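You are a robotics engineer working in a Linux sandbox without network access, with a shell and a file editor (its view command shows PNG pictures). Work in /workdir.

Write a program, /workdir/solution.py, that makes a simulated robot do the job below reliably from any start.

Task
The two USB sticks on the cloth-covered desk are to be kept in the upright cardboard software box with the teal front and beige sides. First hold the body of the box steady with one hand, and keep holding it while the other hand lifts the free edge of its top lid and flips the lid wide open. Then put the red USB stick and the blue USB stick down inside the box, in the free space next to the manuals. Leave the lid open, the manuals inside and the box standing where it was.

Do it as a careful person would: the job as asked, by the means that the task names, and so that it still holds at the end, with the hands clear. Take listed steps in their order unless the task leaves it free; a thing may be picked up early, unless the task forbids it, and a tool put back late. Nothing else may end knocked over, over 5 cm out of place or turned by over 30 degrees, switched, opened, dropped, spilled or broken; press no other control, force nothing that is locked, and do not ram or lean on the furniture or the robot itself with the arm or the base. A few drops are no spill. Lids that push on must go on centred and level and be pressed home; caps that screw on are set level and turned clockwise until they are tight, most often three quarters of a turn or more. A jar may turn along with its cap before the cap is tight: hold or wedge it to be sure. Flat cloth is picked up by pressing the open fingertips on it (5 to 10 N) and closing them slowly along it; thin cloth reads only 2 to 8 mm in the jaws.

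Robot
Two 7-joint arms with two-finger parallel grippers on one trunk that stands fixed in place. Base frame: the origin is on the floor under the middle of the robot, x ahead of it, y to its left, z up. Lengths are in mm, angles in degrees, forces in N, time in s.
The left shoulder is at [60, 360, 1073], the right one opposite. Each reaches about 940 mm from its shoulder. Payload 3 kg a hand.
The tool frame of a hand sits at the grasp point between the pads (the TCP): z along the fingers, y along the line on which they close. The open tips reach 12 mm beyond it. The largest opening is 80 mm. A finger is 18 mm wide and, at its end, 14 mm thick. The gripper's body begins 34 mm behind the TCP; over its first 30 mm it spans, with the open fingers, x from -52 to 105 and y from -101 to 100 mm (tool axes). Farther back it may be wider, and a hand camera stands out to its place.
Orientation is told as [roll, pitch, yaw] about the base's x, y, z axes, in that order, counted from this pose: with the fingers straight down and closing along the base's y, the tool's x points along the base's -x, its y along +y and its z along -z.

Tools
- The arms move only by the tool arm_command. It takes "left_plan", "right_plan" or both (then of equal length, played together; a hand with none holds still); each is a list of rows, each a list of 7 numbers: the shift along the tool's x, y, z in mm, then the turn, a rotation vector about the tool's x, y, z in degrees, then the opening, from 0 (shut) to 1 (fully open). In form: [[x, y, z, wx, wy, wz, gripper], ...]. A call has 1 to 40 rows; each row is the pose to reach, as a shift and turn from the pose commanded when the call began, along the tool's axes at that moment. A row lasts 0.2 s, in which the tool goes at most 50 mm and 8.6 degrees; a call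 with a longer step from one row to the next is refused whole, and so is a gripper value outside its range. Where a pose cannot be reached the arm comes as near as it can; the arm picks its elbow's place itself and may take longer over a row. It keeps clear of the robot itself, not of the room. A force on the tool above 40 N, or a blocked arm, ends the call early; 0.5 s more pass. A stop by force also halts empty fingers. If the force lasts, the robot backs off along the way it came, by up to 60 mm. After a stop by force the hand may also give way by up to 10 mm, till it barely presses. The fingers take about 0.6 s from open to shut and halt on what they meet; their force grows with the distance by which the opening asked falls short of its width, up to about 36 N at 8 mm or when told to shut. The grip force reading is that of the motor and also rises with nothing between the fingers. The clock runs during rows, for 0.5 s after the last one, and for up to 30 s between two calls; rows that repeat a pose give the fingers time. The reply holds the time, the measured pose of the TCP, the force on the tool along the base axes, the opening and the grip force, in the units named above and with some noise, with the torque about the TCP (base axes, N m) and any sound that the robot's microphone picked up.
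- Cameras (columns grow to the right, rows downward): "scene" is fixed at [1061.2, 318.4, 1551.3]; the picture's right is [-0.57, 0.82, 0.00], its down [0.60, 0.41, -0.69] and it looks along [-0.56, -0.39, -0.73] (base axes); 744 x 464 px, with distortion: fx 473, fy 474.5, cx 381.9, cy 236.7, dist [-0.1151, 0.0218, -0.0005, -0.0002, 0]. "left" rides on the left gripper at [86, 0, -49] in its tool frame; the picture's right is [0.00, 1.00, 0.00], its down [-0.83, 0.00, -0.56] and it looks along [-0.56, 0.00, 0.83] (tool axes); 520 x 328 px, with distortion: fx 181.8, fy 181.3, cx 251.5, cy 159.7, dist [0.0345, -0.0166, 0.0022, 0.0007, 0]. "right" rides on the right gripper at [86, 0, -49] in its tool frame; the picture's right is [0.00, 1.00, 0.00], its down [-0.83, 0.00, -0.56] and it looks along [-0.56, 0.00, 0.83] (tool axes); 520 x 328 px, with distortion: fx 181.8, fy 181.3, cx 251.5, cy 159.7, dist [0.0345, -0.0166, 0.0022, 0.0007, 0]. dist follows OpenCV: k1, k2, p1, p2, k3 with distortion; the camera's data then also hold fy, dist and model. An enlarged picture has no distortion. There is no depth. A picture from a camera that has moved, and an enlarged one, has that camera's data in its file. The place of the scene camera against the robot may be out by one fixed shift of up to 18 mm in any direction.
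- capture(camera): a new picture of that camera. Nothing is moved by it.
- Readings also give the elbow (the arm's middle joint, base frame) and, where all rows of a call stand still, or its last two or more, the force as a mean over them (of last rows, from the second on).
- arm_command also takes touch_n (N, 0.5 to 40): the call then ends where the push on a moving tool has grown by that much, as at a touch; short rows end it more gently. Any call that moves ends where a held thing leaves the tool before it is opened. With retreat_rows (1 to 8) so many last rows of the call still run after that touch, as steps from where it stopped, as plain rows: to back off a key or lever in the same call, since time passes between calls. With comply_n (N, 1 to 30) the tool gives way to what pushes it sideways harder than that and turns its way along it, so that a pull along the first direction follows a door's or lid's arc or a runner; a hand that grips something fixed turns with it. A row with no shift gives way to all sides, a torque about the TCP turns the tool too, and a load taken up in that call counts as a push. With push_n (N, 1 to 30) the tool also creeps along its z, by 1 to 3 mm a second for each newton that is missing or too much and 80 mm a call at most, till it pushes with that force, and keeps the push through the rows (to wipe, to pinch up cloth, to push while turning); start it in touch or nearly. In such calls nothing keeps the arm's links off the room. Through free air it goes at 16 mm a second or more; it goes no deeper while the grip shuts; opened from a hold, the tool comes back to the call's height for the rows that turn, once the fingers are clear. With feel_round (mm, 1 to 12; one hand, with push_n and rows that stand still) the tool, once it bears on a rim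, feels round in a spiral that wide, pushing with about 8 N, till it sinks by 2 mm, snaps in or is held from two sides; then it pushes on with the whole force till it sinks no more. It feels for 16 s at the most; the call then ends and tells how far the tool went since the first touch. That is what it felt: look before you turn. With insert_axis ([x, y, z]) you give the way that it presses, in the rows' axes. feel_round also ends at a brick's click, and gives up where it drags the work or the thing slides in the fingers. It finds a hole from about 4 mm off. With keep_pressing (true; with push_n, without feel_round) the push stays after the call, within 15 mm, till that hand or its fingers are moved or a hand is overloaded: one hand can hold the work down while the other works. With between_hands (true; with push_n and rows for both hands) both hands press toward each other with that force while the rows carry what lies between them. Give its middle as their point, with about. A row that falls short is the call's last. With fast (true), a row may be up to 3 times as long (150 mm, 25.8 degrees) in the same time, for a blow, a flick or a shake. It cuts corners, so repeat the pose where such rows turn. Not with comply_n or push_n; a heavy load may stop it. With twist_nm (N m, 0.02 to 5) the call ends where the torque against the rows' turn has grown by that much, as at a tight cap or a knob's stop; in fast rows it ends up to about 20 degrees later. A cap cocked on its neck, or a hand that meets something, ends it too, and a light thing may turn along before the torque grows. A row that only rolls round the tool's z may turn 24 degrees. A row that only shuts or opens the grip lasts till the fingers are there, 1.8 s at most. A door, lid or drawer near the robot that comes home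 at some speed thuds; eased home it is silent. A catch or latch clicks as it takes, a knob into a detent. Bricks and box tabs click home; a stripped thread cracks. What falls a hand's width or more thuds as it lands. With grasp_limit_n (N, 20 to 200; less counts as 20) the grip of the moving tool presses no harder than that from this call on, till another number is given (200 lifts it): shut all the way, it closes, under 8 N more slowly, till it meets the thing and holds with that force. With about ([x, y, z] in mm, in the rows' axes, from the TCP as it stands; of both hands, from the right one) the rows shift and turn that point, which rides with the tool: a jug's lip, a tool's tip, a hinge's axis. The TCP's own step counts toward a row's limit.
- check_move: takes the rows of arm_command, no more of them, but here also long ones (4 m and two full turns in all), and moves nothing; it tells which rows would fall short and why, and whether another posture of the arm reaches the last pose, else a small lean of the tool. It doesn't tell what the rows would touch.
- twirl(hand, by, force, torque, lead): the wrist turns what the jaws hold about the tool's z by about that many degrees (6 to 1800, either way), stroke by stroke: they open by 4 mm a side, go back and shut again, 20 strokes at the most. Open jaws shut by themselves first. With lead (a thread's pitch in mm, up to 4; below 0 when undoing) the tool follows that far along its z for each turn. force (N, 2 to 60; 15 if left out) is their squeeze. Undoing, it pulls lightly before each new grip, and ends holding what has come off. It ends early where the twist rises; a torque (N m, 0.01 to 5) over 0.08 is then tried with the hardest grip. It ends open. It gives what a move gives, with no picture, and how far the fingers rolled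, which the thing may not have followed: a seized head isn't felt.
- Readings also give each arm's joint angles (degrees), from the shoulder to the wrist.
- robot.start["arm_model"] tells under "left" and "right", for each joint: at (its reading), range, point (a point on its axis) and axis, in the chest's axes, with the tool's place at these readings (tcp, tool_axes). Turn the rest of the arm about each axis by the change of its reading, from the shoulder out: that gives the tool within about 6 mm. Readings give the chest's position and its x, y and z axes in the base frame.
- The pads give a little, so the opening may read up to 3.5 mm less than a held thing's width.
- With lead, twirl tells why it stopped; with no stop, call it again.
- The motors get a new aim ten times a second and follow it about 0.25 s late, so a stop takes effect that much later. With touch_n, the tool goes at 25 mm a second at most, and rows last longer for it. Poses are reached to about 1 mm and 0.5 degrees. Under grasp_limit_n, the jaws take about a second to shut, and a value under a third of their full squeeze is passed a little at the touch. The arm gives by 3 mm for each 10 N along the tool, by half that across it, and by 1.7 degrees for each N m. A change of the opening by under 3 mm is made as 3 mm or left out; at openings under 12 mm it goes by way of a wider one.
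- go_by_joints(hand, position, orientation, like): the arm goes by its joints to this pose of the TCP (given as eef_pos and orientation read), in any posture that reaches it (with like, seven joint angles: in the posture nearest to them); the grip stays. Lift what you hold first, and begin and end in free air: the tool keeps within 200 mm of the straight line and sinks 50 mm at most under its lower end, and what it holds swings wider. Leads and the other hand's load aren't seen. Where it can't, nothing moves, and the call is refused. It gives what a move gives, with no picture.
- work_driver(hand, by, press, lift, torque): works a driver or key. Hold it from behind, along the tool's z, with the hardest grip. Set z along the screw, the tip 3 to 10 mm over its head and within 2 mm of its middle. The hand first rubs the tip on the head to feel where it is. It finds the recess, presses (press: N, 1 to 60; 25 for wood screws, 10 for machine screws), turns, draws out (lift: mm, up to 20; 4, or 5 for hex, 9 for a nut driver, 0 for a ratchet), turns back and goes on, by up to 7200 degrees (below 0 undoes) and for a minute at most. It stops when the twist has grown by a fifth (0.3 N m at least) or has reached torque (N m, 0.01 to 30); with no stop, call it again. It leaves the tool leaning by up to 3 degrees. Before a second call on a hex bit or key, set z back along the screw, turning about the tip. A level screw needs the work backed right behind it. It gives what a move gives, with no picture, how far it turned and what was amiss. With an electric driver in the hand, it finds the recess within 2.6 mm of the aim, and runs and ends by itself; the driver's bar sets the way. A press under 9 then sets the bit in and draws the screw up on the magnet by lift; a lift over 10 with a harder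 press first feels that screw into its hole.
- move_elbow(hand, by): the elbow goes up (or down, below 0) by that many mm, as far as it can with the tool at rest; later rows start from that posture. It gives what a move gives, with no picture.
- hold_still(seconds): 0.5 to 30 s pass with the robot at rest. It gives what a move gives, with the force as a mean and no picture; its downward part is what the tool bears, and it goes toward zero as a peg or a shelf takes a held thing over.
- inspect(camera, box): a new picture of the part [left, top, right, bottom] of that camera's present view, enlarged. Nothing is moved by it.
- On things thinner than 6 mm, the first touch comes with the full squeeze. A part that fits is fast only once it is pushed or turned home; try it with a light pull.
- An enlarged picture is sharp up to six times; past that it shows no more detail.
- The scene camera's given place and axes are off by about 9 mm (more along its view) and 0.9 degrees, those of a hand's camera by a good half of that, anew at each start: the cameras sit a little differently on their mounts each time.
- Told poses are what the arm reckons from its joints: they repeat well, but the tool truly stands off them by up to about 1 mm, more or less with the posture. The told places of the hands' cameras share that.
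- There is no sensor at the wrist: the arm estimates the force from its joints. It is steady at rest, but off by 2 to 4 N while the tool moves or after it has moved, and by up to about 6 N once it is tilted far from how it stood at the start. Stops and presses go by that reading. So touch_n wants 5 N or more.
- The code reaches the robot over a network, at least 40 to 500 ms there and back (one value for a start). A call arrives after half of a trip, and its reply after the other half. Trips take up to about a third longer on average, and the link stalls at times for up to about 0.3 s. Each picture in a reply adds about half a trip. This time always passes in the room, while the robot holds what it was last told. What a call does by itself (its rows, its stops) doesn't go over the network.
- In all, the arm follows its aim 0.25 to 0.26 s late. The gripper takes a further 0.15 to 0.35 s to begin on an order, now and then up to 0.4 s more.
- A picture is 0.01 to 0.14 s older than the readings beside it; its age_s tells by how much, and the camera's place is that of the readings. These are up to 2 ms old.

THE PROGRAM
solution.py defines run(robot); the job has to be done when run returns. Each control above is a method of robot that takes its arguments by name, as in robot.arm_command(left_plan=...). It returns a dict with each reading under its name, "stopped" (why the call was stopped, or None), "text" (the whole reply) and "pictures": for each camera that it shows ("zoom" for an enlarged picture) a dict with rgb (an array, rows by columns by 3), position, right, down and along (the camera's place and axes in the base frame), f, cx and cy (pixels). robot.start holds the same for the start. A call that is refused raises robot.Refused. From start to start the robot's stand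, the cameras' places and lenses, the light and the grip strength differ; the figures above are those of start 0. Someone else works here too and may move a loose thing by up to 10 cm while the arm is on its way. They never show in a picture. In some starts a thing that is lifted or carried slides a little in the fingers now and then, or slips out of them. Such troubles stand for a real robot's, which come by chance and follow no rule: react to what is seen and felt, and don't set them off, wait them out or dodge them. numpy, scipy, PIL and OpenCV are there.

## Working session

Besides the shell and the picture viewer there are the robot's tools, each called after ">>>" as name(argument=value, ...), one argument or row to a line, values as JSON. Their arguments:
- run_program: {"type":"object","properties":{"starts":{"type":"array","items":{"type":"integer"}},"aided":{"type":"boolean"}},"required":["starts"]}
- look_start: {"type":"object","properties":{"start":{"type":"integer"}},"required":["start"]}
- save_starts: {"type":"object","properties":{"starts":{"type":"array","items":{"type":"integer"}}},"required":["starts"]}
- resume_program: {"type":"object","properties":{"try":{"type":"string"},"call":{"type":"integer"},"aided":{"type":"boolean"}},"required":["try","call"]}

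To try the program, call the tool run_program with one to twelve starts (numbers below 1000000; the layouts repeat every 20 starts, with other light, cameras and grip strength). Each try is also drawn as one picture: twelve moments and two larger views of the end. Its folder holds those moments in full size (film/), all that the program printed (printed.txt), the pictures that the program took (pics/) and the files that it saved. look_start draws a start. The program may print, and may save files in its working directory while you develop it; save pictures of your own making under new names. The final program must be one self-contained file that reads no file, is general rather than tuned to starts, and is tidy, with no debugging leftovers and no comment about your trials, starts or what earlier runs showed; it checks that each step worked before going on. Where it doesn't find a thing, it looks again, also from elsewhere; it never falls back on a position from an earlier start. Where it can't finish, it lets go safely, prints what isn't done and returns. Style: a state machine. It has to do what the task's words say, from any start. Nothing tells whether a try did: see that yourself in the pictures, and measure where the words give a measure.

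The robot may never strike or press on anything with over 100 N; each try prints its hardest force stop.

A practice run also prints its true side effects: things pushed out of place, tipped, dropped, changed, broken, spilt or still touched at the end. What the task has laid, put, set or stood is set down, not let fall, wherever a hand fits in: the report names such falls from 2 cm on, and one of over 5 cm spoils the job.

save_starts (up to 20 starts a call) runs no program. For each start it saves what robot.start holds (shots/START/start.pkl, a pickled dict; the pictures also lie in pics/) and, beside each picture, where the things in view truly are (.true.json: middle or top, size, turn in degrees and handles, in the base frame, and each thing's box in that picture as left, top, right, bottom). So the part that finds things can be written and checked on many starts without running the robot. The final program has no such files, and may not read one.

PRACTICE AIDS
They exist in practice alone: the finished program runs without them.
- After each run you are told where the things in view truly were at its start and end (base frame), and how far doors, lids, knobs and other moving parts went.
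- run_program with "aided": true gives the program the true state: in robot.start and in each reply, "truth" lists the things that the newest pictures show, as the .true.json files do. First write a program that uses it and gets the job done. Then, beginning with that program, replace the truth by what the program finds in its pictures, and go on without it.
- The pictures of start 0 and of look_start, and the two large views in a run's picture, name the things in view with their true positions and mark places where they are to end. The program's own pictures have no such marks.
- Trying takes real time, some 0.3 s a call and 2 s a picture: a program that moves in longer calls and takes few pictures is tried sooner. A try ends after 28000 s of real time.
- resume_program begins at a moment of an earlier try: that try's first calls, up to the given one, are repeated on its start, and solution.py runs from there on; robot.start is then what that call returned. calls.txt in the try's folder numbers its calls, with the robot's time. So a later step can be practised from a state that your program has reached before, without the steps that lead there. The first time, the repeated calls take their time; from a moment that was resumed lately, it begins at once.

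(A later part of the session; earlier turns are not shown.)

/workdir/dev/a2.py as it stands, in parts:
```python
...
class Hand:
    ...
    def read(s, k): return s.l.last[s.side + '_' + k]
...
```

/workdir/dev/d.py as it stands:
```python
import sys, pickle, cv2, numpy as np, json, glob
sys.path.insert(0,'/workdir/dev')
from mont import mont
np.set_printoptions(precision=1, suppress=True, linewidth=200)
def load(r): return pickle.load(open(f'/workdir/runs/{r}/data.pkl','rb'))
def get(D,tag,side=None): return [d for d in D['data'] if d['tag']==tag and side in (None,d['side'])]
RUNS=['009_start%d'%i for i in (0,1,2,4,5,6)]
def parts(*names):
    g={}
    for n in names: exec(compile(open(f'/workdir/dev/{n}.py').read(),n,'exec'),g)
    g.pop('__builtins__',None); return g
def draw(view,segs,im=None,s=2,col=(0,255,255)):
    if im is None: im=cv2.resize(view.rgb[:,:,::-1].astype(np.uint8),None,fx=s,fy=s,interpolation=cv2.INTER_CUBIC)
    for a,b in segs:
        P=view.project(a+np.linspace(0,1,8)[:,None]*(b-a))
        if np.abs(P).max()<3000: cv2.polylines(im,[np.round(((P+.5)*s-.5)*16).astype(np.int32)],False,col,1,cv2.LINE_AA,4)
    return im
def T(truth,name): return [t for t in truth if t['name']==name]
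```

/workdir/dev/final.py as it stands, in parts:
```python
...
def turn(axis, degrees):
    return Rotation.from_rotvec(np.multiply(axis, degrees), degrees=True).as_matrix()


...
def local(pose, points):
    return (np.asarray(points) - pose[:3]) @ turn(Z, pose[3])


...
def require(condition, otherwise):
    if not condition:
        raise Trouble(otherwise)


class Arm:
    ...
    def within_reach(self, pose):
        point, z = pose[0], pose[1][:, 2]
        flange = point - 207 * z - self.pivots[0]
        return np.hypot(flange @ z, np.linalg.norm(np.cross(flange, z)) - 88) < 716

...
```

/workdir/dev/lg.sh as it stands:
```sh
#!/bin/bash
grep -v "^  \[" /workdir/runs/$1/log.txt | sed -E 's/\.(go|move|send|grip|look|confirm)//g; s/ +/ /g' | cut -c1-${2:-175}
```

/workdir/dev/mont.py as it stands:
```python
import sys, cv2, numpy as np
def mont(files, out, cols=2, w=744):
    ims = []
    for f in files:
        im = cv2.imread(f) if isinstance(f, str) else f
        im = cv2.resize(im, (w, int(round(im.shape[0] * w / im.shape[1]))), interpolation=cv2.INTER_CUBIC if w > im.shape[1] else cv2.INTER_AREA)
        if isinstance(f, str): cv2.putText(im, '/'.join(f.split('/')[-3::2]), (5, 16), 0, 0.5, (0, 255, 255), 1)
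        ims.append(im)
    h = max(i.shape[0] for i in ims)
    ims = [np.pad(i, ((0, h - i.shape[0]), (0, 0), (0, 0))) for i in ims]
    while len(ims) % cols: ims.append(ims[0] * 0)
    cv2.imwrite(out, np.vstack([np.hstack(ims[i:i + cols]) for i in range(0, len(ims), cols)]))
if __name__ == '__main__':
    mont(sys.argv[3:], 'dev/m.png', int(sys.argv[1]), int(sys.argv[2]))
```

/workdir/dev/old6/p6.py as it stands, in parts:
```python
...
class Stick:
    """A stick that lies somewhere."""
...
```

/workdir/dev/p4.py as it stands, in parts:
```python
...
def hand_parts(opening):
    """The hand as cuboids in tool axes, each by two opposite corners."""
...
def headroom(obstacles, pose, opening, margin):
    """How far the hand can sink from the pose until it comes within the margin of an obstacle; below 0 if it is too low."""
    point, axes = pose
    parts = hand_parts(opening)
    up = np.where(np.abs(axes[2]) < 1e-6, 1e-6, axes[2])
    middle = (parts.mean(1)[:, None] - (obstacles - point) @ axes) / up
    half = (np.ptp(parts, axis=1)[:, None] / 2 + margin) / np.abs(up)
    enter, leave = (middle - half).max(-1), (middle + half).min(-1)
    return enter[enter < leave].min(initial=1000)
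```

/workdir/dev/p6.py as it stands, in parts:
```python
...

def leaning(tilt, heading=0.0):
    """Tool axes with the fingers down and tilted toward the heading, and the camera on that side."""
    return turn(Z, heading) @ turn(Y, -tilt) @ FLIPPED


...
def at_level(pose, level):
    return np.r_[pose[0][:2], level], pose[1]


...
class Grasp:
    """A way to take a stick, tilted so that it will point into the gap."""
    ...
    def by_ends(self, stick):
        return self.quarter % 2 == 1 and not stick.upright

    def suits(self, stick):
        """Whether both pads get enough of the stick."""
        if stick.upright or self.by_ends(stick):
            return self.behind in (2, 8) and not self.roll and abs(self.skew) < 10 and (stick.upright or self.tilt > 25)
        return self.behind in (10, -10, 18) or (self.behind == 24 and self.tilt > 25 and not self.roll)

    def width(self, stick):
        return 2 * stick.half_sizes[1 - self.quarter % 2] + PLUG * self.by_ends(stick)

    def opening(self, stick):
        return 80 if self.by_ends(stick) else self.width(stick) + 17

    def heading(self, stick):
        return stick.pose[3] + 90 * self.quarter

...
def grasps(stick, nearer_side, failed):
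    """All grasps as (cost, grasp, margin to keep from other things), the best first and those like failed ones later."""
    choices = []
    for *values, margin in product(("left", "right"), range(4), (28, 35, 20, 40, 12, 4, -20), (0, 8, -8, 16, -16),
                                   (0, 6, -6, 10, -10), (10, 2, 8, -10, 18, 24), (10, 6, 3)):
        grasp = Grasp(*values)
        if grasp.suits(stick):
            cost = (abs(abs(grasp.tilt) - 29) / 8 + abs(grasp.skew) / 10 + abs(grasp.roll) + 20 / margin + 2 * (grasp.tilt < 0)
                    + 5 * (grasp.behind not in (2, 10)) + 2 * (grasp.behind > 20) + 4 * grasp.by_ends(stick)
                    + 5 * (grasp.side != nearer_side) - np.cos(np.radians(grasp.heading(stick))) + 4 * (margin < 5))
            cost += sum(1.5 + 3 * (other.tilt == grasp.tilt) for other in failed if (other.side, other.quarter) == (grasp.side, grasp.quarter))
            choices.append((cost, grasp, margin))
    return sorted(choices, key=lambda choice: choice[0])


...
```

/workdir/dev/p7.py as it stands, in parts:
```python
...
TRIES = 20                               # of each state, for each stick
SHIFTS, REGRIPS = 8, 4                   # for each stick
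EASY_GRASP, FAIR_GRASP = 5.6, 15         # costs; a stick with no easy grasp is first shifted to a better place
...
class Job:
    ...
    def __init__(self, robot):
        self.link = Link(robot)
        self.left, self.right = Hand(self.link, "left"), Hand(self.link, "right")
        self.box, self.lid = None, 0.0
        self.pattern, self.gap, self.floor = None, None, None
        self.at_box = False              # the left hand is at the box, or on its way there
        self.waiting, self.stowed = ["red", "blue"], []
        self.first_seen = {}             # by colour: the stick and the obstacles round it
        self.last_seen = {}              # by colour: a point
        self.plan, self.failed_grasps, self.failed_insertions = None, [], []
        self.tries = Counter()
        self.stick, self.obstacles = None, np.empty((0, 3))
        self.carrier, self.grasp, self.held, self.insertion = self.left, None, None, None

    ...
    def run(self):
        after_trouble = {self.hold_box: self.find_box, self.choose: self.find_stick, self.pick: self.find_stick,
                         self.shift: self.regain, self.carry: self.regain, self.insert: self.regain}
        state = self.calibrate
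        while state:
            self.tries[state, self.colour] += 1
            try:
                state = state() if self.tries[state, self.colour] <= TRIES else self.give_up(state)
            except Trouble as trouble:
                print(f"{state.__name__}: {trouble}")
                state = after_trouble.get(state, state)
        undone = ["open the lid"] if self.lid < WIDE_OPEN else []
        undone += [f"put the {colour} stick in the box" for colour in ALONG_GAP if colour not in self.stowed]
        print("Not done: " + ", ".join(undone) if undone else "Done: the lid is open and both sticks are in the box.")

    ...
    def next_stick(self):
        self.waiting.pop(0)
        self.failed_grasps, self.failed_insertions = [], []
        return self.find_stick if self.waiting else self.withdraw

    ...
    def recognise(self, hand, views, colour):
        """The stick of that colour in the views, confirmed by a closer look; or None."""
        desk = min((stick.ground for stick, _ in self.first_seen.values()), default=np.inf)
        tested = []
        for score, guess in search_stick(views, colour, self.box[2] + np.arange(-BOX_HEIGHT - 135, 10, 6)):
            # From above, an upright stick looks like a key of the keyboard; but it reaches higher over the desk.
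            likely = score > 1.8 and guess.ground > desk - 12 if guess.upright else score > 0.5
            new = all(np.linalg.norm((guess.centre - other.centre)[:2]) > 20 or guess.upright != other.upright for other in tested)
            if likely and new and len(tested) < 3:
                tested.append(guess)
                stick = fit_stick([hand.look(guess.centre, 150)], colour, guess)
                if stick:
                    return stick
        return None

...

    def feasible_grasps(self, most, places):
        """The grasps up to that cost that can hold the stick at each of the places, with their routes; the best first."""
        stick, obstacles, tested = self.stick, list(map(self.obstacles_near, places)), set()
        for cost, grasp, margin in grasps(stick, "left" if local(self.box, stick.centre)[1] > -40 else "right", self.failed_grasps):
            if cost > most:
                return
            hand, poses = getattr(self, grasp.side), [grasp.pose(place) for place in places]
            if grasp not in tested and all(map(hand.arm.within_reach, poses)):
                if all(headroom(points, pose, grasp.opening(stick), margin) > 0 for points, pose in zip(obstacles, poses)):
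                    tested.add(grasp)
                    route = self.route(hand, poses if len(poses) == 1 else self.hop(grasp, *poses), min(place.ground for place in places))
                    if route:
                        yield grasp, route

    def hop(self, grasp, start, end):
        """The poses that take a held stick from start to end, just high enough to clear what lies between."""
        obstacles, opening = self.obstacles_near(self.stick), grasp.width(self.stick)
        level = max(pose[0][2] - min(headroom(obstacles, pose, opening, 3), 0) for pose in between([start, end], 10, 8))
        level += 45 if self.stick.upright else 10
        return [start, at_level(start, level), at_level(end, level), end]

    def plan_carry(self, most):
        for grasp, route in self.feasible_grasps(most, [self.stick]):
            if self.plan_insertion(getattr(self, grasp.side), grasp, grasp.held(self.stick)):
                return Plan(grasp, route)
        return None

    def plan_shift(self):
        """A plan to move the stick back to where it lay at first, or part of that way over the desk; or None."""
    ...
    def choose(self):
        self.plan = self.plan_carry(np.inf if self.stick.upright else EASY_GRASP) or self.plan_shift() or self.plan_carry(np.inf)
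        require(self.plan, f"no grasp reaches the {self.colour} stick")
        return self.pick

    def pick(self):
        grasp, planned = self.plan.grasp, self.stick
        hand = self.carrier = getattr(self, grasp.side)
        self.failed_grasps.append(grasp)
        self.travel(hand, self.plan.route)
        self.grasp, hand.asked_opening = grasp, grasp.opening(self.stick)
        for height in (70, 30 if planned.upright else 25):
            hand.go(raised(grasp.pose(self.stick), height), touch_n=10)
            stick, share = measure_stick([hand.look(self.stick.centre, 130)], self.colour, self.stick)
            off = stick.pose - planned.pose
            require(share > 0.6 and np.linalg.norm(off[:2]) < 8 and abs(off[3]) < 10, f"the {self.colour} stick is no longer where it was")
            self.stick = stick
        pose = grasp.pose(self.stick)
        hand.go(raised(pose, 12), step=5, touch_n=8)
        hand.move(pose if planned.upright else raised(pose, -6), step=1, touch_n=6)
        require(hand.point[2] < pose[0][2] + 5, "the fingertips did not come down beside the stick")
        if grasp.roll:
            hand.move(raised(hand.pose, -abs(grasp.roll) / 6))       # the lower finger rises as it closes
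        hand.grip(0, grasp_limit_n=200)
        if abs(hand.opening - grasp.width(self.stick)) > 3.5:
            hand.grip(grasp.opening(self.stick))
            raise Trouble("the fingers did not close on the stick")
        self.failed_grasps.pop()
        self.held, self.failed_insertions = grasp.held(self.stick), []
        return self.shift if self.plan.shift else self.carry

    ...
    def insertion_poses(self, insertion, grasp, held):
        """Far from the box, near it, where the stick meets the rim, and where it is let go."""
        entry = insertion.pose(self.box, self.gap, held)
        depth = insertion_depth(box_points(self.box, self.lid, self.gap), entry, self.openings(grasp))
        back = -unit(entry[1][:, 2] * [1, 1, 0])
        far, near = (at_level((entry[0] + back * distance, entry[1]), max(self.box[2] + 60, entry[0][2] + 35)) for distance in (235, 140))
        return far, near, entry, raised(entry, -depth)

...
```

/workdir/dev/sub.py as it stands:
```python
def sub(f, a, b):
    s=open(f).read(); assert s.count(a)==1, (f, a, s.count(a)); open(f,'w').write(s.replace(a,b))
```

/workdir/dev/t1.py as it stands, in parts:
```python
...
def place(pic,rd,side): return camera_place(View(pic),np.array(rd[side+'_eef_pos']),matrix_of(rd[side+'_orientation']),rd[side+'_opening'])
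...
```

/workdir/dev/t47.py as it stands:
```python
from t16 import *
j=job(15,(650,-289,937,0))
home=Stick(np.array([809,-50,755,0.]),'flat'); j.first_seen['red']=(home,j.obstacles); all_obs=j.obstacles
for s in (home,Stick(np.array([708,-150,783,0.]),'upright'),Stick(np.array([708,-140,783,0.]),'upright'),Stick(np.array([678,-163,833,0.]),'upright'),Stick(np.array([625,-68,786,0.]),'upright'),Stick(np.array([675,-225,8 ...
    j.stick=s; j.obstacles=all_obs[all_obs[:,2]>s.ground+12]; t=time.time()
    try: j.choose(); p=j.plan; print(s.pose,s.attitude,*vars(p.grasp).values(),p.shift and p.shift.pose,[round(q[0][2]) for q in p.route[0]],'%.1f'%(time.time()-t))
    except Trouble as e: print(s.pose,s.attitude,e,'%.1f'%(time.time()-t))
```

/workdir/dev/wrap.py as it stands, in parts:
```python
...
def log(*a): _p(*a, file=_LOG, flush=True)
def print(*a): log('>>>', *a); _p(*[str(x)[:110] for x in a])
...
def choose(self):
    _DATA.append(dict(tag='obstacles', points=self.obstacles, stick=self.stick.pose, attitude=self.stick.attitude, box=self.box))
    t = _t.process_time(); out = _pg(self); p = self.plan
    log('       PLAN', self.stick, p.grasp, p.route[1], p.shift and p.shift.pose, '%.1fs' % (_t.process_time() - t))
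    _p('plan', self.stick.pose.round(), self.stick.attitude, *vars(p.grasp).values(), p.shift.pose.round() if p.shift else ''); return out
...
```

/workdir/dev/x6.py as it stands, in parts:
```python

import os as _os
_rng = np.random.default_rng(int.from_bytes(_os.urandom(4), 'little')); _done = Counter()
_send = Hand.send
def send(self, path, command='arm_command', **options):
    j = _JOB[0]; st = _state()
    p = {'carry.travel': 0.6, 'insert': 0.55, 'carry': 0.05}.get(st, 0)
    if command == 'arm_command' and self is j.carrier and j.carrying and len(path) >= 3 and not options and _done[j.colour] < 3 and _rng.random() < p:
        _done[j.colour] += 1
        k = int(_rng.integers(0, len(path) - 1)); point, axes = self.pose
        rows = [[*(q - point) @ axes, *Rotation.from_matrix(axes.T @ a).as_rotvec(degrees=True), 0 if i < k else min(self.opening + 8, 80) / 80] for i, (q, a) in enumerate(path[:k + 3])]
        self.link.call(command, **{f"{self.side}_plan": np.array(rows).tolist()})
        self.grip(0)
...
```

>>> run_program(
  starts=[101,102,103,104],
  aided=true,
)

```text
start 101: the program ran to its end; ended at 626 s after 400 calls; force stops 0; side effects: none; picture: runs/023_start101/film.png
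truly, at the start (base frame, mm): software box middle [650.0, -289.0, 868.0], turned 180.0 degrees; software box lid middle [650.0, -289.0, 937.0], turned to -0.0 degrees (shut 0.0, open 170.0); usb stick middle [815.0, -50.0, 755.0], turned -90.0 degrees; usb stick middle [575.0, 130.0, 755.0], turned -90.0 degrees
truly, at the end (base frame, mm): software box middle [650.0, -290.0, 868.0], turned -180.0 degrees; software box lid middle [650.0, -347.0, 945.0], turned to 163.7 degrees (shut 0.0, open 170.0); usb stick middle [672.0, -307.0, 831.0], turned -1.0 degrees; usb stick middle [619.0, -308.0, 831.0], turned 0.0 degrees; manual middle [650.0, -290.0, 867.0], turned -180.0 degrees; manual middle [650.0, -273.0, 867.0], turned -180.0 degrees; handbook cover middle [661.0, -270.0, 799.0], turned to -0.0 degrees (shut 0.0, open 175.0); handbook middle [660.0, -270.0, 787.0], turned -91.0 degrees; course book cover middle [660.0, -271.0, 775.0], turned to -0.0 degrees (shut 0.0, open 175.0); course book middle [660.0, -271.0, 762.0], turned -91.0 degrees; mouse mat middle [613.0, -19.0, 751.0], turned -90.0 degrees
truly, parts that move: software box lid turns from 0 (shut) to 170 (open) degrees: -0 at the start, -0 to 163.7 on the way, 163.7 at the end; handbook cover turns from 0 (shut) to 175 (open) degrees: -0 at the start, -0 to -0 on the way, -0 at the end; course book cover turns from 0 (shut) to 175 (open) degrees: -0 at the start, -0 to -0 on the way, -0 at the end; right mouse button slides from 0 (shut) to 1 (open) mm: -0 at the start, -0 to -0 on the way, -0 at the end; scroll wheel turns from 0 (shut) to 360 (open) degrees: -0 at the start, -0 to -0 on the way, -0 at the end; left mouse button slides from 0 (shut) to 1 (open) mm: -0 at the start,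 -0 to -0 on the way, -0 at the end; keypad enter key slides from 0 (shut) to 2 (open) mm: -0 at the start, -0 to -0 on the way, -0 at the end; keypad dot key slides from 0 (shut) to 2 (open) mm: -0 at the start, -0 to -0 on the way, -0 at the end
plan [808. -50. 757.   0.] flat left 0 28 8 0 10 
DROP carry.travel [105. 236.  62.]
carry: dropped
plan [773. -52. 755.  23.] flat left 0 20 0 0 10 
DROP carry.travel [ 80. 231.  62.]
carry: dropped
plan [759. -51. 755. -25.] flat left 0 28 0 0 10 
DROP carry.travel [ 26. 225.  67.]
carry: dropped
plan [ 560. -144.  756.   42.] flat left 3 28 8 0 2 [734. -79. 756.  13.]
pick: the red stick is no longer where it was
plan [ 560. -144.  758.   42.] flat left 3 35 8 0 2 [734. -79. 758.  13.]
plan [727. -81. 760.  11.] flat left 3 40 8 0 2 [808. -50. 760.   0.]
plan [802. -52. 755.   0.] flat left 0 28 16 0 10 
plan [569. 129. 755.   0.] flat left 0 28 0 0 10 
DROP carry.travel [-51. 309.  63.]
carry: dropped
plan [532. 143. 753.  14.] flat left 0 28 0 0 10 
DROP carry.travel [-69. 317.  64.]
DROP carry.travel [-69. 317.  64.]
carry: dropped
plan [541. -17. 760. -57.] on edge left 1 28 0 0 2 
The blue stick cannot be put in as it is held.
plan [538. -12. 762. -57.] on edge left 0 28 0 0 10 
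Done: the lid is open and both sticks are in the box.
t 626.3

start 102: the program ran to its end; ended at 919 s after 539 calls; force stops 0; side effects: none; picture: runs/023_start102/film.png
truly, at the start (base frame, mm): software box middle [650.0, -239.0, 868.0], turned 180.0 degrees; software box lid middle [650.0, -239.0, 937.0], turned to -0.0 degrees (shut 0.0, open 170.0); usb stick middle [815.0, 0.0, 755.0], turned -90.0 degrees; usb stick middle [575.0, 180.0, 755.0], turned -90.0 degrees; handbook cover middle [661.0, -220.0, 799.0], turned to -0.0 degrees (shut 0.0, open 175.0); handbook middle [660.0, -220.0, 787.0], turned -91.0 degrees
truly, at the end (base frame, mm): software box middle [650.0, -239.0, 868.0], turned 180.0 degrees; software box lid middle [649.0, -296.0, 946.0], turned to 163.6 degrees (shut 0.0, open 170.0); usb stick middle [679.0, -99.0, 777.0], turned -1.0 degrees; usb stick middle [660.0, -159.0, 809.0], turned 156.0 degrees; manual middle [650.0, -222.0, 867.0], turned 180.0 degrees; manual middle [650.0, -239.0, 867.0], turned 180.0 degrees; handbook cover middle [661.0, -220.0, 799.0], turned to -0.0 degrees (shut 0.0, open 175.0); handbook middle [660.0, -220.0, 787.0], turned -91.0 degrees; right mouse button middle [663.0, 44.0, 774.0], slid to -0.0 (shut 0.0, open 1.0); course book cover middle [660.0, -221.0, 775.0], turned to -0.0 degrees (shut 0.0, open 175.0); computer mouse middle [627.0, 55.0, 770.0], turned -84.0 degrees; left mouse button middle [660.0, 74.0, 774.0], slid to -0.0 (shut 0.0, open 1.0); course book middle [660.0, -221.0, 762.0], turned -91.0 degrees; mouse mat middle [613.0, 32.0, 751.0], turned -90.0 degrees; mouse cord middle [794.0, 109.0, 753.0]; monitor power key middle [985.0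, 2.0, 857.0], slid to -0.0 (shut 0.0, open 2.0)
truly, parts that move: software box lid turns from 0 (shut) to 170 (open) degrees: -0 at the start, -0 to 163.6 on the way, 163.6 at the end; handbook cover turns from 0 (shut) to 175 (open) degrees: -0 at the start, -0 to -0 on the way, -0 at the end; course book cover turns from 0 (shut) to 175 (open) degrees: -0 at the start, -0 to -0 on the way, -0 at the end; right mouse button slides from 0 (shut) to 1 (open) mm: -0 at the start, -0 to -0 on the way, -0 at the end; scroll wheel turns from 0 (shut) to 360 (open) degrees: -0 at the start, -0 to -0 on the way, -0 at the end; left mouse button slides from 0 (shut) to 1 (open) mm: -0 at the start, -0 to -0 on the way, -0 at the end; keypad enter key slides from 0 (shut) to 2 (open) mm: -0 at the start, -0 to -0 on the way, -0 at the end; keypad dot key slides from 0 (shut) to 2 (open) mm: -0 at the start, -0 to -0 on the way, -0 at the end
plan [809.  -0. 754.   0.] flat left 0 28 8 0 10 
DROP carry [151. 238. -25.]
carry: dropped
plan [810.   1. 756.   9.] flat left 0 28 0 0 10 
DROP carry.travel [128. 233.  61.]
carry: dropped
plan [791.  -1. 756.  16.] flat left 0 28 0 0 10 
DROP carry.travel [ 46. 229.  64.]
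carry: dropped
The red stick is not found.
plan [569. 180. 754.   0.] flat left 0 28 0 0 10 
DROP insert [-24.  40.  64.]
insert: dropped
The blue stick is not in the gap.
choose: no grasp reaches the blue stick
choose: no grasp reaches the blue stick
choose: no grasp reaches the blue stick
choose: no grasp reaches the blue stick
choose: no grasp reaches the blue stick
choose: no grasp reaches the blue stick
choose: no grasp reaches the blue stick
choose: no grasp reaches the blue stick
choose: no grasp reaches the blue stick
choose: no grasp reaches the blue stick
choose: no grasp reaches the blue stick
choose: no grasp reaches the blue stick
choose: no grasp reaches the blue stick
choose: no grasp reaches the blue stick
choose: no grasp reaches the blue stick
choose: no grasp reaches the blue stick
choose: no grasp reaches the blue stick
choose: no grasp reaches the blue stick
choose: no grasp reaches the blue stick
find_stick: given up
Not done: put the red stick in the box, put the blue stick in the box
t 919.1

start 103: the program ran to its end; ended at 800 s after 511 calls; force stops 0; side effects: stick on the floor; picture: runs/023_start103/film.png
truly, at the start (base frame, mm): software box middle [700.0, -239.0, 868.0], turned 180.0 degrees; software box lid middle [700.0, -239.0, 937.0], turned to -0.0 degrees (shut 0.0, open 170.0); usb stick middle [865.0, 0.0, 755.0], turned -90.0 degrees; usb stick middle [625.0, 180.0, 755.0], turned -90.0 degrees; computer mouse middle [677.0, 55.0, 770.0], turned -84.0 degrees; left mouse button middle [710.0, 74.0, 774.0], slid to -0.0 (shut 0.0, open 1.0); right mouse button middle [713.0, 44.0, 774.0], slid to -0.0 (shut 0.0, open 1.0)
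truly, at the end (base frame, mm): software box middle [700.0, -240.0, 868.0], turned -180.0 degrees; software box lid middle [700.0, -297.0, 946.0], turned to 163.3 degrees (shut 0.0, open 170.0)
truly, parts that move: software box lid turns from 0 (shut) to 170 (open) degrees: -0 at the start, -0 to 163.3 on the way, 163.3 at the end; left mouse button slides from 0 (shut) to 1 (open) mm: -0 at the start, -0 to -0 on the way, -0 at the end; right mouse button slides from 0 (shut) to 1 (open) mm: -0 at the start, -0 to -0 on the way, -0 at the end; handbook cover turns from 0 (shut) to 175 (open) degrees: -0 at the start, -0 to -0 on the way, -0 at the end; scroll wheel turns from 0 (shut) to 360 (open) degrees: -0 at the start, -0 to -0 on the way, -0 at the end; keypad enter key slides from 0 (shut) to 2 (open) mm: -0 at the start, -0 to -0 on the way, -0 at the end; keypad dot key slides from 0 (shut) to 2 (open) mm: -0 at the start, -0 to -0 on the way, -0 at the end; keypad plus key slides from 0 (shut) to 2 (open) mm: -0 at the start, -0 to -0 on the way, -0 at the end
plan [858.  -2. 751.  -0.] flat left 0 28 -16 0 10 
DROP carry.travel [115. 238.  61.]
carry: dropped
plan [833.  -6. 760.  -8.] flat left 0 28 -16 0 10 
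DROP carry.travel [ 24. 229.  66.]
DROP carry.travel [ 24. 229.  66.]
carry: dropped
plan [766. -23. 766.  -1.] on edge left 0 28 -16 -6 10 [858.  -2. 766.  -0.]
plan [856.  -7. 761. -16.] on edge left 0 28 0 0 10 
pick: the fingertips did not come down beside the stick
plan [856.  -8. 762. -16.] on edge left 0 35 0 0 10 
plan [618. 179. 753.  -0.] flat left 0 28 0 0 10 
carry: stopped in row 10 (left hand): the held thing left the tool; the commanded pose is now the measured one
plan [618. 178. 752.  -3.] flat left 0 28 0 0 10 
DROP carry.travel [-49. 297.  64.]
carry: dropped
plan [592.  57. 766.  87.] on edge left 2 28 0 0 10 
carry: stopped in row 4 (left hand): the held thing left the tool; the commanded pose is now the measured one
plan [592.  70. 765.  87.] on edge left 2 28 0 0 10 
The blue stick has slid in the fingers.
plan [592.  69. 765.  86.] on edge left 3 28 0 0 2 
carry: stopped in row 7 (left hand): the held thing left the tool; the commanded pose is now the measured one
plan [597.  72. 767.  87.] on edge left 0 28 0 0 10 
carry: go_by_joints was refused: it found no way there; nothing moved
insert: the stick has slid in the fingers
The blue stick has slid in the fingers.
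plan [597.  73. 766.  87.] on edge left 0 28 0 0 10 
DROP insert [-196.  -19.   66.]
insert: dropped
The blue stick is not found.
Not done: put the blue stick in the box
t 800.3

start 104: the program ran to its end; ended at 684 s after 409 calls; force stops 0; side effects: none; picture: runs/023_start104/film.png
truly, at the start (base frame, mm): software box middle [650.0, -289.0, 868.0], turned 180.0 degrees; software box lid middle [650.0, -289.0, 937.0], turned to -0.0 degrees (shut 0.0, open 170.0); usb stick middle [815.0, -50.0, 755.0], turned -90.0 degrees; usb stick middle [575.0, 130.0, 755.0], turned -90.0 degrees; handbook cover middle [661.0, -270.0, 799.0], turned to -0.0 degrees (shut 0.0, open 175.0); handbook middle [660.0, -270.0, 787.0], turned -91.0 degrees
truly, at the end (base frame, mm): software box middle [650.0, -289.0, 868.0], turned 180.0 degrees; software box lid middle [650.0, -346.0, 945.0], turned to 163.9 degrees (shut 0.0, open 170.0); usb stick middle [669.0, -306.0, 813.0], turned 39.0 degrees; usb stick middle [607.0, -301.0, 829.0], turned -3.0 degrees; right mouse button middle [663.0, -6.0, 774.0], slid to -0.0 (shut 0.0, open 1.0); computer mouse middle [627.0, 5.0, 770.0], turned -84.0 degrees; left mouse button middle [660.0, 24.0, 774.0], slid to -0.0 (shut 0.0, open 1.0); manual middle [650.0, -272.0, 867.0], turned 179.0 degrees; mouse mat middle [613.0, -18.0, 751.0], turned -90.0 degrees; manual middle [650.0, -289.0, 867.0], turned 180.0 degrees; handbook cover middle [661.0, -270.0, 799.0], turned to -0.0 degrees (shut 0.0, open 175.0); handbook middle [660.0, -270.0, 787.0], turned -91.0 degrees; course book cover middle [660.0, -271.0, 775.0], turned to -0.0 degrees (shut 0.0, open 175.0); course book middle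 [660.0, -271.0, 762.0], turned -91.0 degrees; mouse cord middle [794.0, 58.0, 753.0]; keypad enter key middle [645.0, 197.0, 759.0], slid to -0.0 (shut 0.0, open 2.0)
truly, parts that move: software box lid turns from 0 (shut) to 170 (open) degrees: -0 at the start, -0 to 163.9 on the way, 163.9 at the end; handbook cover turns from 0 (shut) to 175 (open) degrees: -0 at the start, -0 to -0 on the way, -0 at the end; right mouse button slides from 0 (shut) to 1 (open) mm: -0 at the start, -0 to -0 on the way, -0 at the end; scroll wheel turns from 0 (shut) to 360 (open) degrees: -0 at the start, -0 to -0 on the way, -0 at the end; left mouse button slides from 0 (shut) to 1 (open) mm: -0 at the start, -0 to -0 on the way, -0 at the end; keypad enter key slides from 0 (shut) to 2 (open) mm: -0 at the start, -0 to -0 on the way, -0 at the end; keypad dot key slides from 0 (shut) to 2 (open) mm: -0 at the start, -0 to -0 on the way, -0 at the end; keypad plus key slides from 0 (shut) to 2 (open) mm: -0 at the start, -0 to -0 on the way, -0 at the end
plan [807. -51. 755.  -0.] flat left 0 28 0 0 10 
pick: the red stick is no longer where it was
plan [861. -98. 760.   2.] flat right 0 28 8 0 10 [807. -51. 760.  -0.]
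plan [802. -52. 754.   9.] flat left 0 28 0 0 10 
DROP insert [ 26. 155.  64.]
insert: dropped
plan [669. -81. 758.  89.] flat left 2 20 8 0 10 
DROP insert [ 25. 134.  63.]
insert: dropped
plan [ 673. -128.  784.   -1.] upright left 3 35 0 0 2 
DROP carry.travel [ 24. 162. 156.]
carry: dropped
plan [ 673. -130.  784.   -1.] upright left 3 40 0 0 2 
plan [567. 128. 756.  -0.] flat left 0 28 0 0 10 
DROP carry.travel [-28. 242.  67.]
DROP carry.travel [-28. 242.  67.]
DROP carry.travel [-28. 242.  67.]
carry: dropped
plan [ 601. -122.  758.  -68.] flat left 0 28 0 0 10 
Done: the lid is open and both sticks are in the box.
t 683.6
```

```bash
cd /workdir; dev/lg.sh 023_start102 200 | grep -A40 -m1 "679.0, -99" | grep -E "search|measure|scan ar" | cut -c1-190 | head -24; cd dev; python - <<'E'
from d import *
D=load('023_start102')['data']
k=[i for i,d in enumerate(D) if d['tag'].startswith('find_stick') and d['colour']=='red' and d['truth'] and any(abs(t['centre'][2]-777)<2 for t in d['truth'] if t['name']=='usb stick')]
print(k[:16],[D[i]['tag'][11:] for i in k[:16]])
b=[i for i,d in enumerate(D) if d['tag']=='find_stick' and d['colour']=='blue'][-1]
ims=[cv2.resize(D[i]['cam']['rgb'][:,:,::-1],(520,328)) for i in k[:4]+[b-4,b]]
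mont(ims,'m.png',3,480)
E
```

```text
t=184.4 find_stick.scan ar l [603.6 43.6 993.7] [ 0 25 150] F [2 1 0] o 0.0 e [ 195 316 1367] 
t=185.5 find_stick.scan ar l [620.5 -25.3 994.6] [ 0 25 150] F [ 0 2 -1] o 0.0 e [ 229 293 1344] 
 search_stick [(2.16, [654, 262, 748, 81], 'upright'), (2.06, [652, 267, 742, 75], 'upright'), (1.43, [717, 425, 744, 95], 'upright')] 0.2s
 search_stick [(1.1, [569, 180, 754, 177], 'flat'), (0.74, [574, 163, 770, 181], 'on edge'), (0.44, [613, 69, 885, 185], 'upright')] 0.1s
 measure_stick (Stick(pose=([569.2, 177.4, 759. , 180.2]), attitude='flat'), f32(1.0)) 0.1s
 measure_stick (Stick(pose=([572.7, 167.8, 771.4, 203.4]), attitude='on edge'), f32(0.75)) 0.4s
t=188.8 find_stick.scan ar l [649.1 150.1 994.5] [ 0 25 156] F [ 1 -1 0] o 0.0 e [ 197 339 1369] 
t=189.9 find_stick.scan ar l [583.3 125.3 994.4] [ 0 25 156] F [ 1 1 -1] o 0.0 e [ 150 328 1385] 
t=191.0 find_stick.scan ar l [606.9 57.4 996. ] [ 0 25 156] F [ 0 2 -2] o 0.0 e [ 192 319 1369] 
 search_stick [(2.38, [653, 265, 745, 73], 'upright'), (2.3, [655, 263, 747, 113], 'upright'), (1.76, [716, 413, 753, 87], 'upright')] 0.2s
 search_stick [(1.92, [569, 180, 752, 180], 'flat'), (1.92, [569, 180, 753, 179], 'flat'), (1.33, [569, 175, 749, 179], 'on edge')] 0.1s
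 measure_stick (Stick(pose=([569.5, 177.8, 759.4, 180.3]), attitude='flat'), f32(1.0)) 0.0s
 measure_stick (Stick(pose=([569.2, 182.5, 754.2, 180.3]), attitude='on edge'), f32(0.5625)) 0.4s
t=194.1 find_stick.scan ar l [516.1 152. 994.5] [ 0 25 150] F [ 1 1 -1] o 0.0 e [ 80 321 1397] 
t=195.2 find_stick.scan ar l [447.2 134.7 994.2] [ 0 25 150] F [1 2 0] o 0.0 e [ 21 329 1396] 
t=196.3 find_stick.scan ar l [465.4 65.4 995.4] [ 0 25 149] F [0 0 0] o 0.0 e [ 64 310 1396] 
 search_stick [(2.43, [652, 264, 746, 56], 'upright'), (2.41, [652, 266, 743, 51], 'upright'), (1.05, [720, 422, 744, 98], 'upright')] 0.1s
 search_stick [(2.38, [569, 181, 751, -180], 'flat'), (2.38, [569, 181, 751, -181], 'flat'), (1.62, [568, 181, 756, -182], 'on edge')] 0.1s
 measure_stick (Stick(pose=([ 566.8, 177.2, 760.3, -179.9]), attitude='flat'), f32(1.0)) 0.0s
 measure_stick (Stick(pose=([ 566.8, 181.4, 756.2, -179.9]), attitude='on edge'), f32(0.5555556)) 0.4s
t=200.4 find_stick.scan ar l [783.4 146.8 994.2] [ 0 25 160] F [ 1 2 -1] o 0.0 e [ 295 346 1300] 
t=201.5 find_stick.scan ar l [719.6 118.5 993.6] [ 0 25 160] F [ 0 3 -1] o 0.0 e [ 257 338 1333] 
t=202.6 find_stick.scan ar l [749.5 53.2 995.2] [ 0 25 160] F [1 1 0] o 0.0 e [ 290 311 1300] 
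 search_stick [(1.61, [718, 417, 750, 98], 'upright'), (1.54, [716, 422, 745, 97], 'upright'), (1.4, [681, -97, 766, -181], 'upright')] 0.2s
[47, 48, 49, 50, 51, 52, 53, 54, 55, 56, 57, 58, 59, 60, 61, 62] ['scan', 'scan', 'scan', 'recognise', 'scan', 'scan', 'scan', 'recognise', 'scan', 'scan', 'scan', 'recognise', 'scan', 'scan', 'scan', 'recognise']
```

View /workdir/dev/m.png

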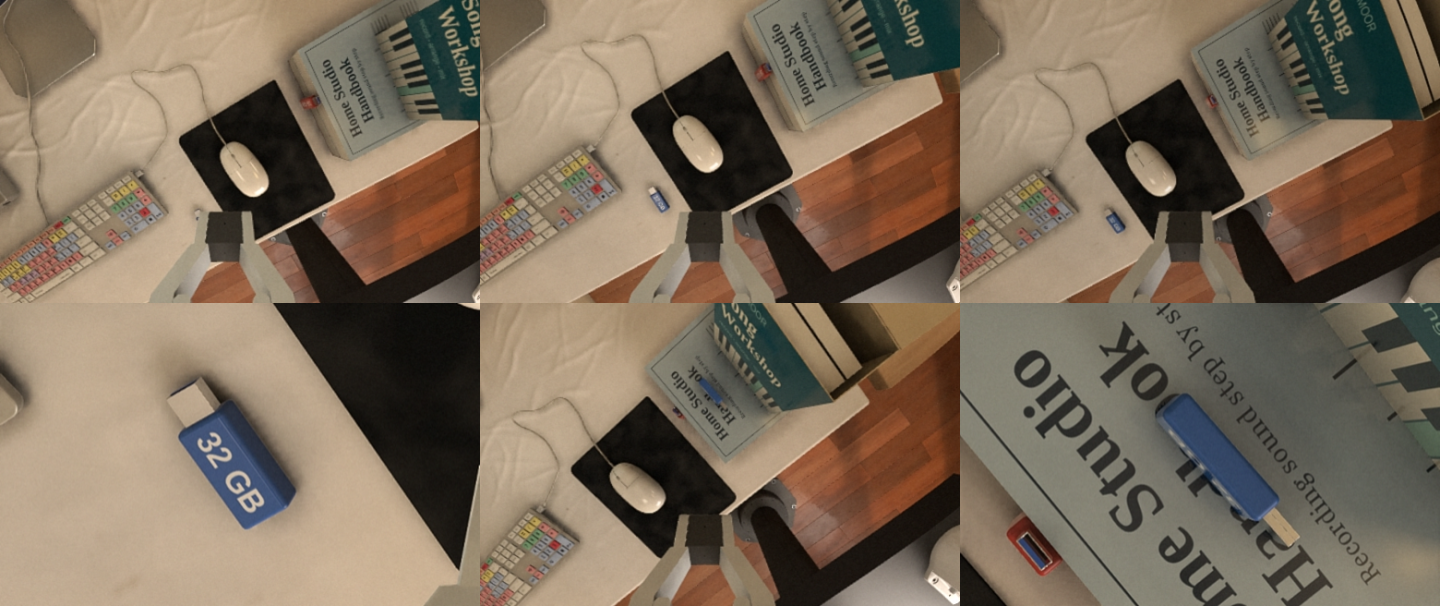

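```bash
cd /workdir/dev; python - <<'E'
from sub import sub
sub('p4.py','''    """How far the hand can sink from the pose until it comes within the margin of an obstacle; below 0 if it is too low."""
    point, axes = pose
    parts = hand_parts(opening)
''','''    """How far the hand can sink from the pose until it comes within the margin of an obstacle; below 0 if it is too low.

    Only the fingers may come closer than 3 mm.
    """
    point, axes = pose
    parts = hand_parts(opening)
    margin = np.where(parts[:, :1, 2:] < -34, max(margin, 3), margin)
''')
s=open('p6.py').read()
a=s.index('    def suits('); b=s.index('    def width(')
s=s[:a]+'''    def centred(self, stick):
        return self.behind == (2 if stick.upright or self.by_ends(stick) else 10)

    def suits(self, stick):
        """Whether both pads get enough of the stick."""
        if stick.upright or self.by_ends(stick):
            steady = abs(self.tilt) > 15 or (stick.upright and self.behind < 10)
            return steady and self.behind in (2, 8, 10) and not self.roll and abs(self.skew) < 20
        if abs(self.skew) > 20:
            return self.behind in (10, 2) and not self.roll
        return self.behind in (10, -10, 18) or (self.behind == 24 and self.tilt > 25 and not self.roll)

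'''+s[b:]
open('p6.py','w').write(s)
sub('p6.py','''        return 80 if self.by_ends(stick) else self.width(stick) + 17
''','''        return 80 if self.by_ends(stick) else self.width(stick) + max(17, abs(self.skew))
''')
sub('p6.py','''    for *values, margin in product(("left", "right"), range(4), (28, 35, 20, 40, 12, 4, -20), (0, 8, -8, 16, -16),
                                   (0, 6, -6, 10, -10), (10, 2, 8, -10, 18, 24), (10, 6, 3)):
        grasp = Grasp(*values)
        if grasp.suits(stick):
            cost = (abs(abs(grasp.tilt) - 29) / 8 + abs(grasp.skew) / 10 + abs(grasp.roll) + 20 / margin + 2 * (grasp.tilt < 0)
                    + 5 * (grasp.behind not in (2, 10)) + 2 * (grasp.behind > 20) + 4 * grasp.by_ends(stick)
                    + 5 * (grasp.side != nearer_side) - np.cos(np.radians(grasp.heading(stick))) + 4 * (margin < 5))
            cost += sum(1.5 + 3 * (other.tilt == grasp.tilt) for other in failed if (other.side, other.quarter) == (grasp.side, grasp.quarter))
            choices.append((cost, grasp, margin))
''','''    for values in product(("left", "right"), range(4), (28, 35, 20, 40, 12, 4, -20), (0, 8, -8, 16, -16, 28, -28),
                          (0, 6, -6, 10, -10), (10, 2, 8, -10, 18, 24)):
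        grasp = Grasp(*values)
        if grasp.suits(stick):
            cost = (abs(abs(grasp.tilt) - 29) / 8 + 2 * (grasp.tilt < 0) + abs(grasp.skew) / 10 + 6 * (abs(grasp.skew) > 20)
                    + abs(grasp.roll) + 5 * (not grasp.centred(stick)) + 2 * (grasp.behind > 20) + 4 * grasp.by_ends(stick)
                    + 5 * (grasp.side != nearer_side) - np.cos(np.radians(grasp.heading(stick))))
            alike = [other for other in failed if (other.side, other.quarter) == (grasp.side, grasp.quarter)]
            cost += sum(1.5 + 3 * (other.tilt == grasp.tilt) + 2 * (other.behind == grasp.behind) for other in alike)
            choices += [(cost + extra, grasp, margin) for margin, extra in MARGIN_COSTS.items()]
''')
sub('p6.py','''def leaning(''','''MARGIN_COSTS = {10: 2, 6: 3.3, 3: 10.7, 0: 25, -2.5: 35}


def leaning(''')
s=open('p7.py').read()
a=s.index('    def feasible_grasps('); b=s.index('    def hop(')
s=s[:a]+'''    def feasible_grasps(self, most, places):
        """The grasps up to that cost that can hold the stick at each of the places, with their routes; the best first."""
        obstacles, tested = list(map(self.obstacles_near, places)), set()

        def room(grasp, margin, k):
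            hand, pose = getattr(self, grasp.side), grasp.pose(places[k])
            return hand.arm.within_reach(pose) and headroom(obstacles[k], pose, grasp.opening(self.stick), margin) > 0

        for option in [option for option in self.options if option[0] <= most]:
            _, grasp, margin = option
            if not room(grasp, margin, 0):
                del self.options[option]
            elif grasp not in tested and all(room(grasp, max(margin, 3), k) for k in range(1, len(places))):
                tested.add(grasp)
                poses = [grasp.pose(place) for place in places]
                way = poses if len(poses) == 1 else self.hop(grasp, *poses)
                route = self.route(getattr(self, grasp.side), way, min(place.ground for place in places))
                if route:
                    yield grasp, route

'''+s[b:]
open('p7.py','w').write(s)
sub('p7.py','''        self.plan = self.plan_carry(np.inf if self.stick.upright else EASY_GRASP) or self.plan_shift() or self.plan_carry(np.inf)
        require(self.plan, f"no grasp reaches the {self.colour} stick")
        return self.pick
''','''        nearer_side = "left" if local(self.box, self.stick.centre)[1] > -40 else "right"
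        self.options = dict.fromkeys(grasps(self.stick, nearer_side, self.failed_grasps))
        self.plan = self.plan_carry(np.inf if self.stick.upright else EASY_GRASP) or self.plan_shift() or self.plan_carry(np.inf)
        if self.plan:
            return self.pick
        print(f"No grasp reaches the {self.colour} stick.")
        self.tries["no grasp", self.colour] += 1
        return self.find_stick if self.tries["no grasp", self.colour] < LOOKS else self.next_stick()
''')
sub('p7.py','SHIFTS, REGRIPS = 8, 4                   # for each stick','SHIFTS, REGRIPS, LOOKS = 8, 4, 4         # for each stick')
sub('p7.py','''        self.plan, self.failed_grasps, self.failed_insertions = None, [], []
''','''        self.desk = np.inf               # its height, once a stick has been seen on it from close by
        self.options = {}                # the grasps that are not yet ruled out, in order
        self.plan, self.failed_grasps, self.failed_insertions = None, [], []
''')
sub('p7.py','''        desk = min((stick.ground for stick, _ in self.first_seen.values()), default=np.inf)
''','')
sub('p7.py','score > 1.8 and guess.ground > desk - 12 if guess.upright','score > 0.75 and guess.ground > self.desk - 13 if guess.upright')
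sub('p7.py','''            self.stick = stick
        pose''','''            self.stick = stick
        self.desk = min(self.desk, self.stick.ground)
        pose''')
sub('p7.py','''        far, near = (at_level((entry[0] + back * distance, entry[1]), max(self.box[2] + 60, entry[0][2] + 35)) for distance in (235, 140))
''','''        front = turn(Z, self.box[3]) @ Y
        near = at_level((entry[0] + 140 * back, entry[1]), max(self.box[2] + 60, entry[0][2] + 35))
        far = near[0] + (95 * back if abs(back @ front) > 0.5 else 235 * front), near[1]
''')
sub('p7.py','''self.choose: self.find_stick, self.pick''','''self.pick''')
s=open('wrap.py').read()
s=s.replace("    log('       PLAN'","    if p is None: return out\n    log('       PLAN'")
open('wrap.py','w').write(s)
s=open('t47.py').read()
s=s.replace("try: j.choose(); p=j.plan;","j.tries.clear(); j.choose(); p=j.plan\n    if p:").replace("except Trouble as e: print(s.pose,s.attitude,e,","else: print(s.pose,s.attitude,").replace("Stick(np.array([630,-166,809,0.]),'on edge')","Stick(np.array([660,-209,809,0.]),'on edge'),Stick(np.array([660,-209,805,45.]),'flat'),Stick(np.array([679,-149,771,0.]),'upright')")
open('t47.py','w').write(s)
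E
./mk.sh wrap.py x6.py; python t47.py
```

```text
1470 final.py
[809. -50. 755.   0.] flat left 0 28 8 0 10 None [997, 765] 0.2
[ 708. -150.  783.    0.] upright right 3 28 0 0 10 None [1097, 802] 5.9
[ 708. -140.  783.    0.] upright left 3 35 0 0 10 None [1097, 802] 1.6
[ 678. -163.  833.    0.] upright left 3 35 0 0 2 None [1097, 852] 0.4
[625. -68. 786.   0.] upright left 0 40 0 0 2 None [997, 805] 1.2
[ 675. -225.  805.  -64.] flat left 2 -20 -8 0 18 [809. -50. 755.   0.] [1097, 814, 824, 824, 764] 2.9
No grasp reaches the red stick.
[ 640. -243.  805.    0.] flat 9.7
[ 708. -144.  755.    0.] flat left 3 40 8 0 10 [809. -50. 755.   0.] [1097, 765, 817, 817, 765] 33.6
[ 660. -209.  809.    0.] on edge right 1 -20 0 0 2 None [1097, 814] 11.0
[ 660. -209.  805.   45.] flat left 1 -20 -16 0 10 [809. -50. 755.  45.] [1097, 814, 824, 824, 764] 9.1
[ 679. -149.  771.    0.] upright left 3 35 0 0 10 None [1097, 790] 5.2
[ 660. -280.  937.   20.] flat right 0 20 0 0 10 [809. -50. 755.   0.] [1097, 946, 956, 956, 764] 0.1
[ 660. -320.  948.   20.] flat right 0 20 8 0 10 [809. -50. 755.   0.] [1097, 957, 967, 967, 764] 0.1
[ 834. -135.  755.   -6.] flat right 0 20 0 0 10 [809. -50. 755.   0.] [1097, 764, 774, 774, 764] 0.1
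```

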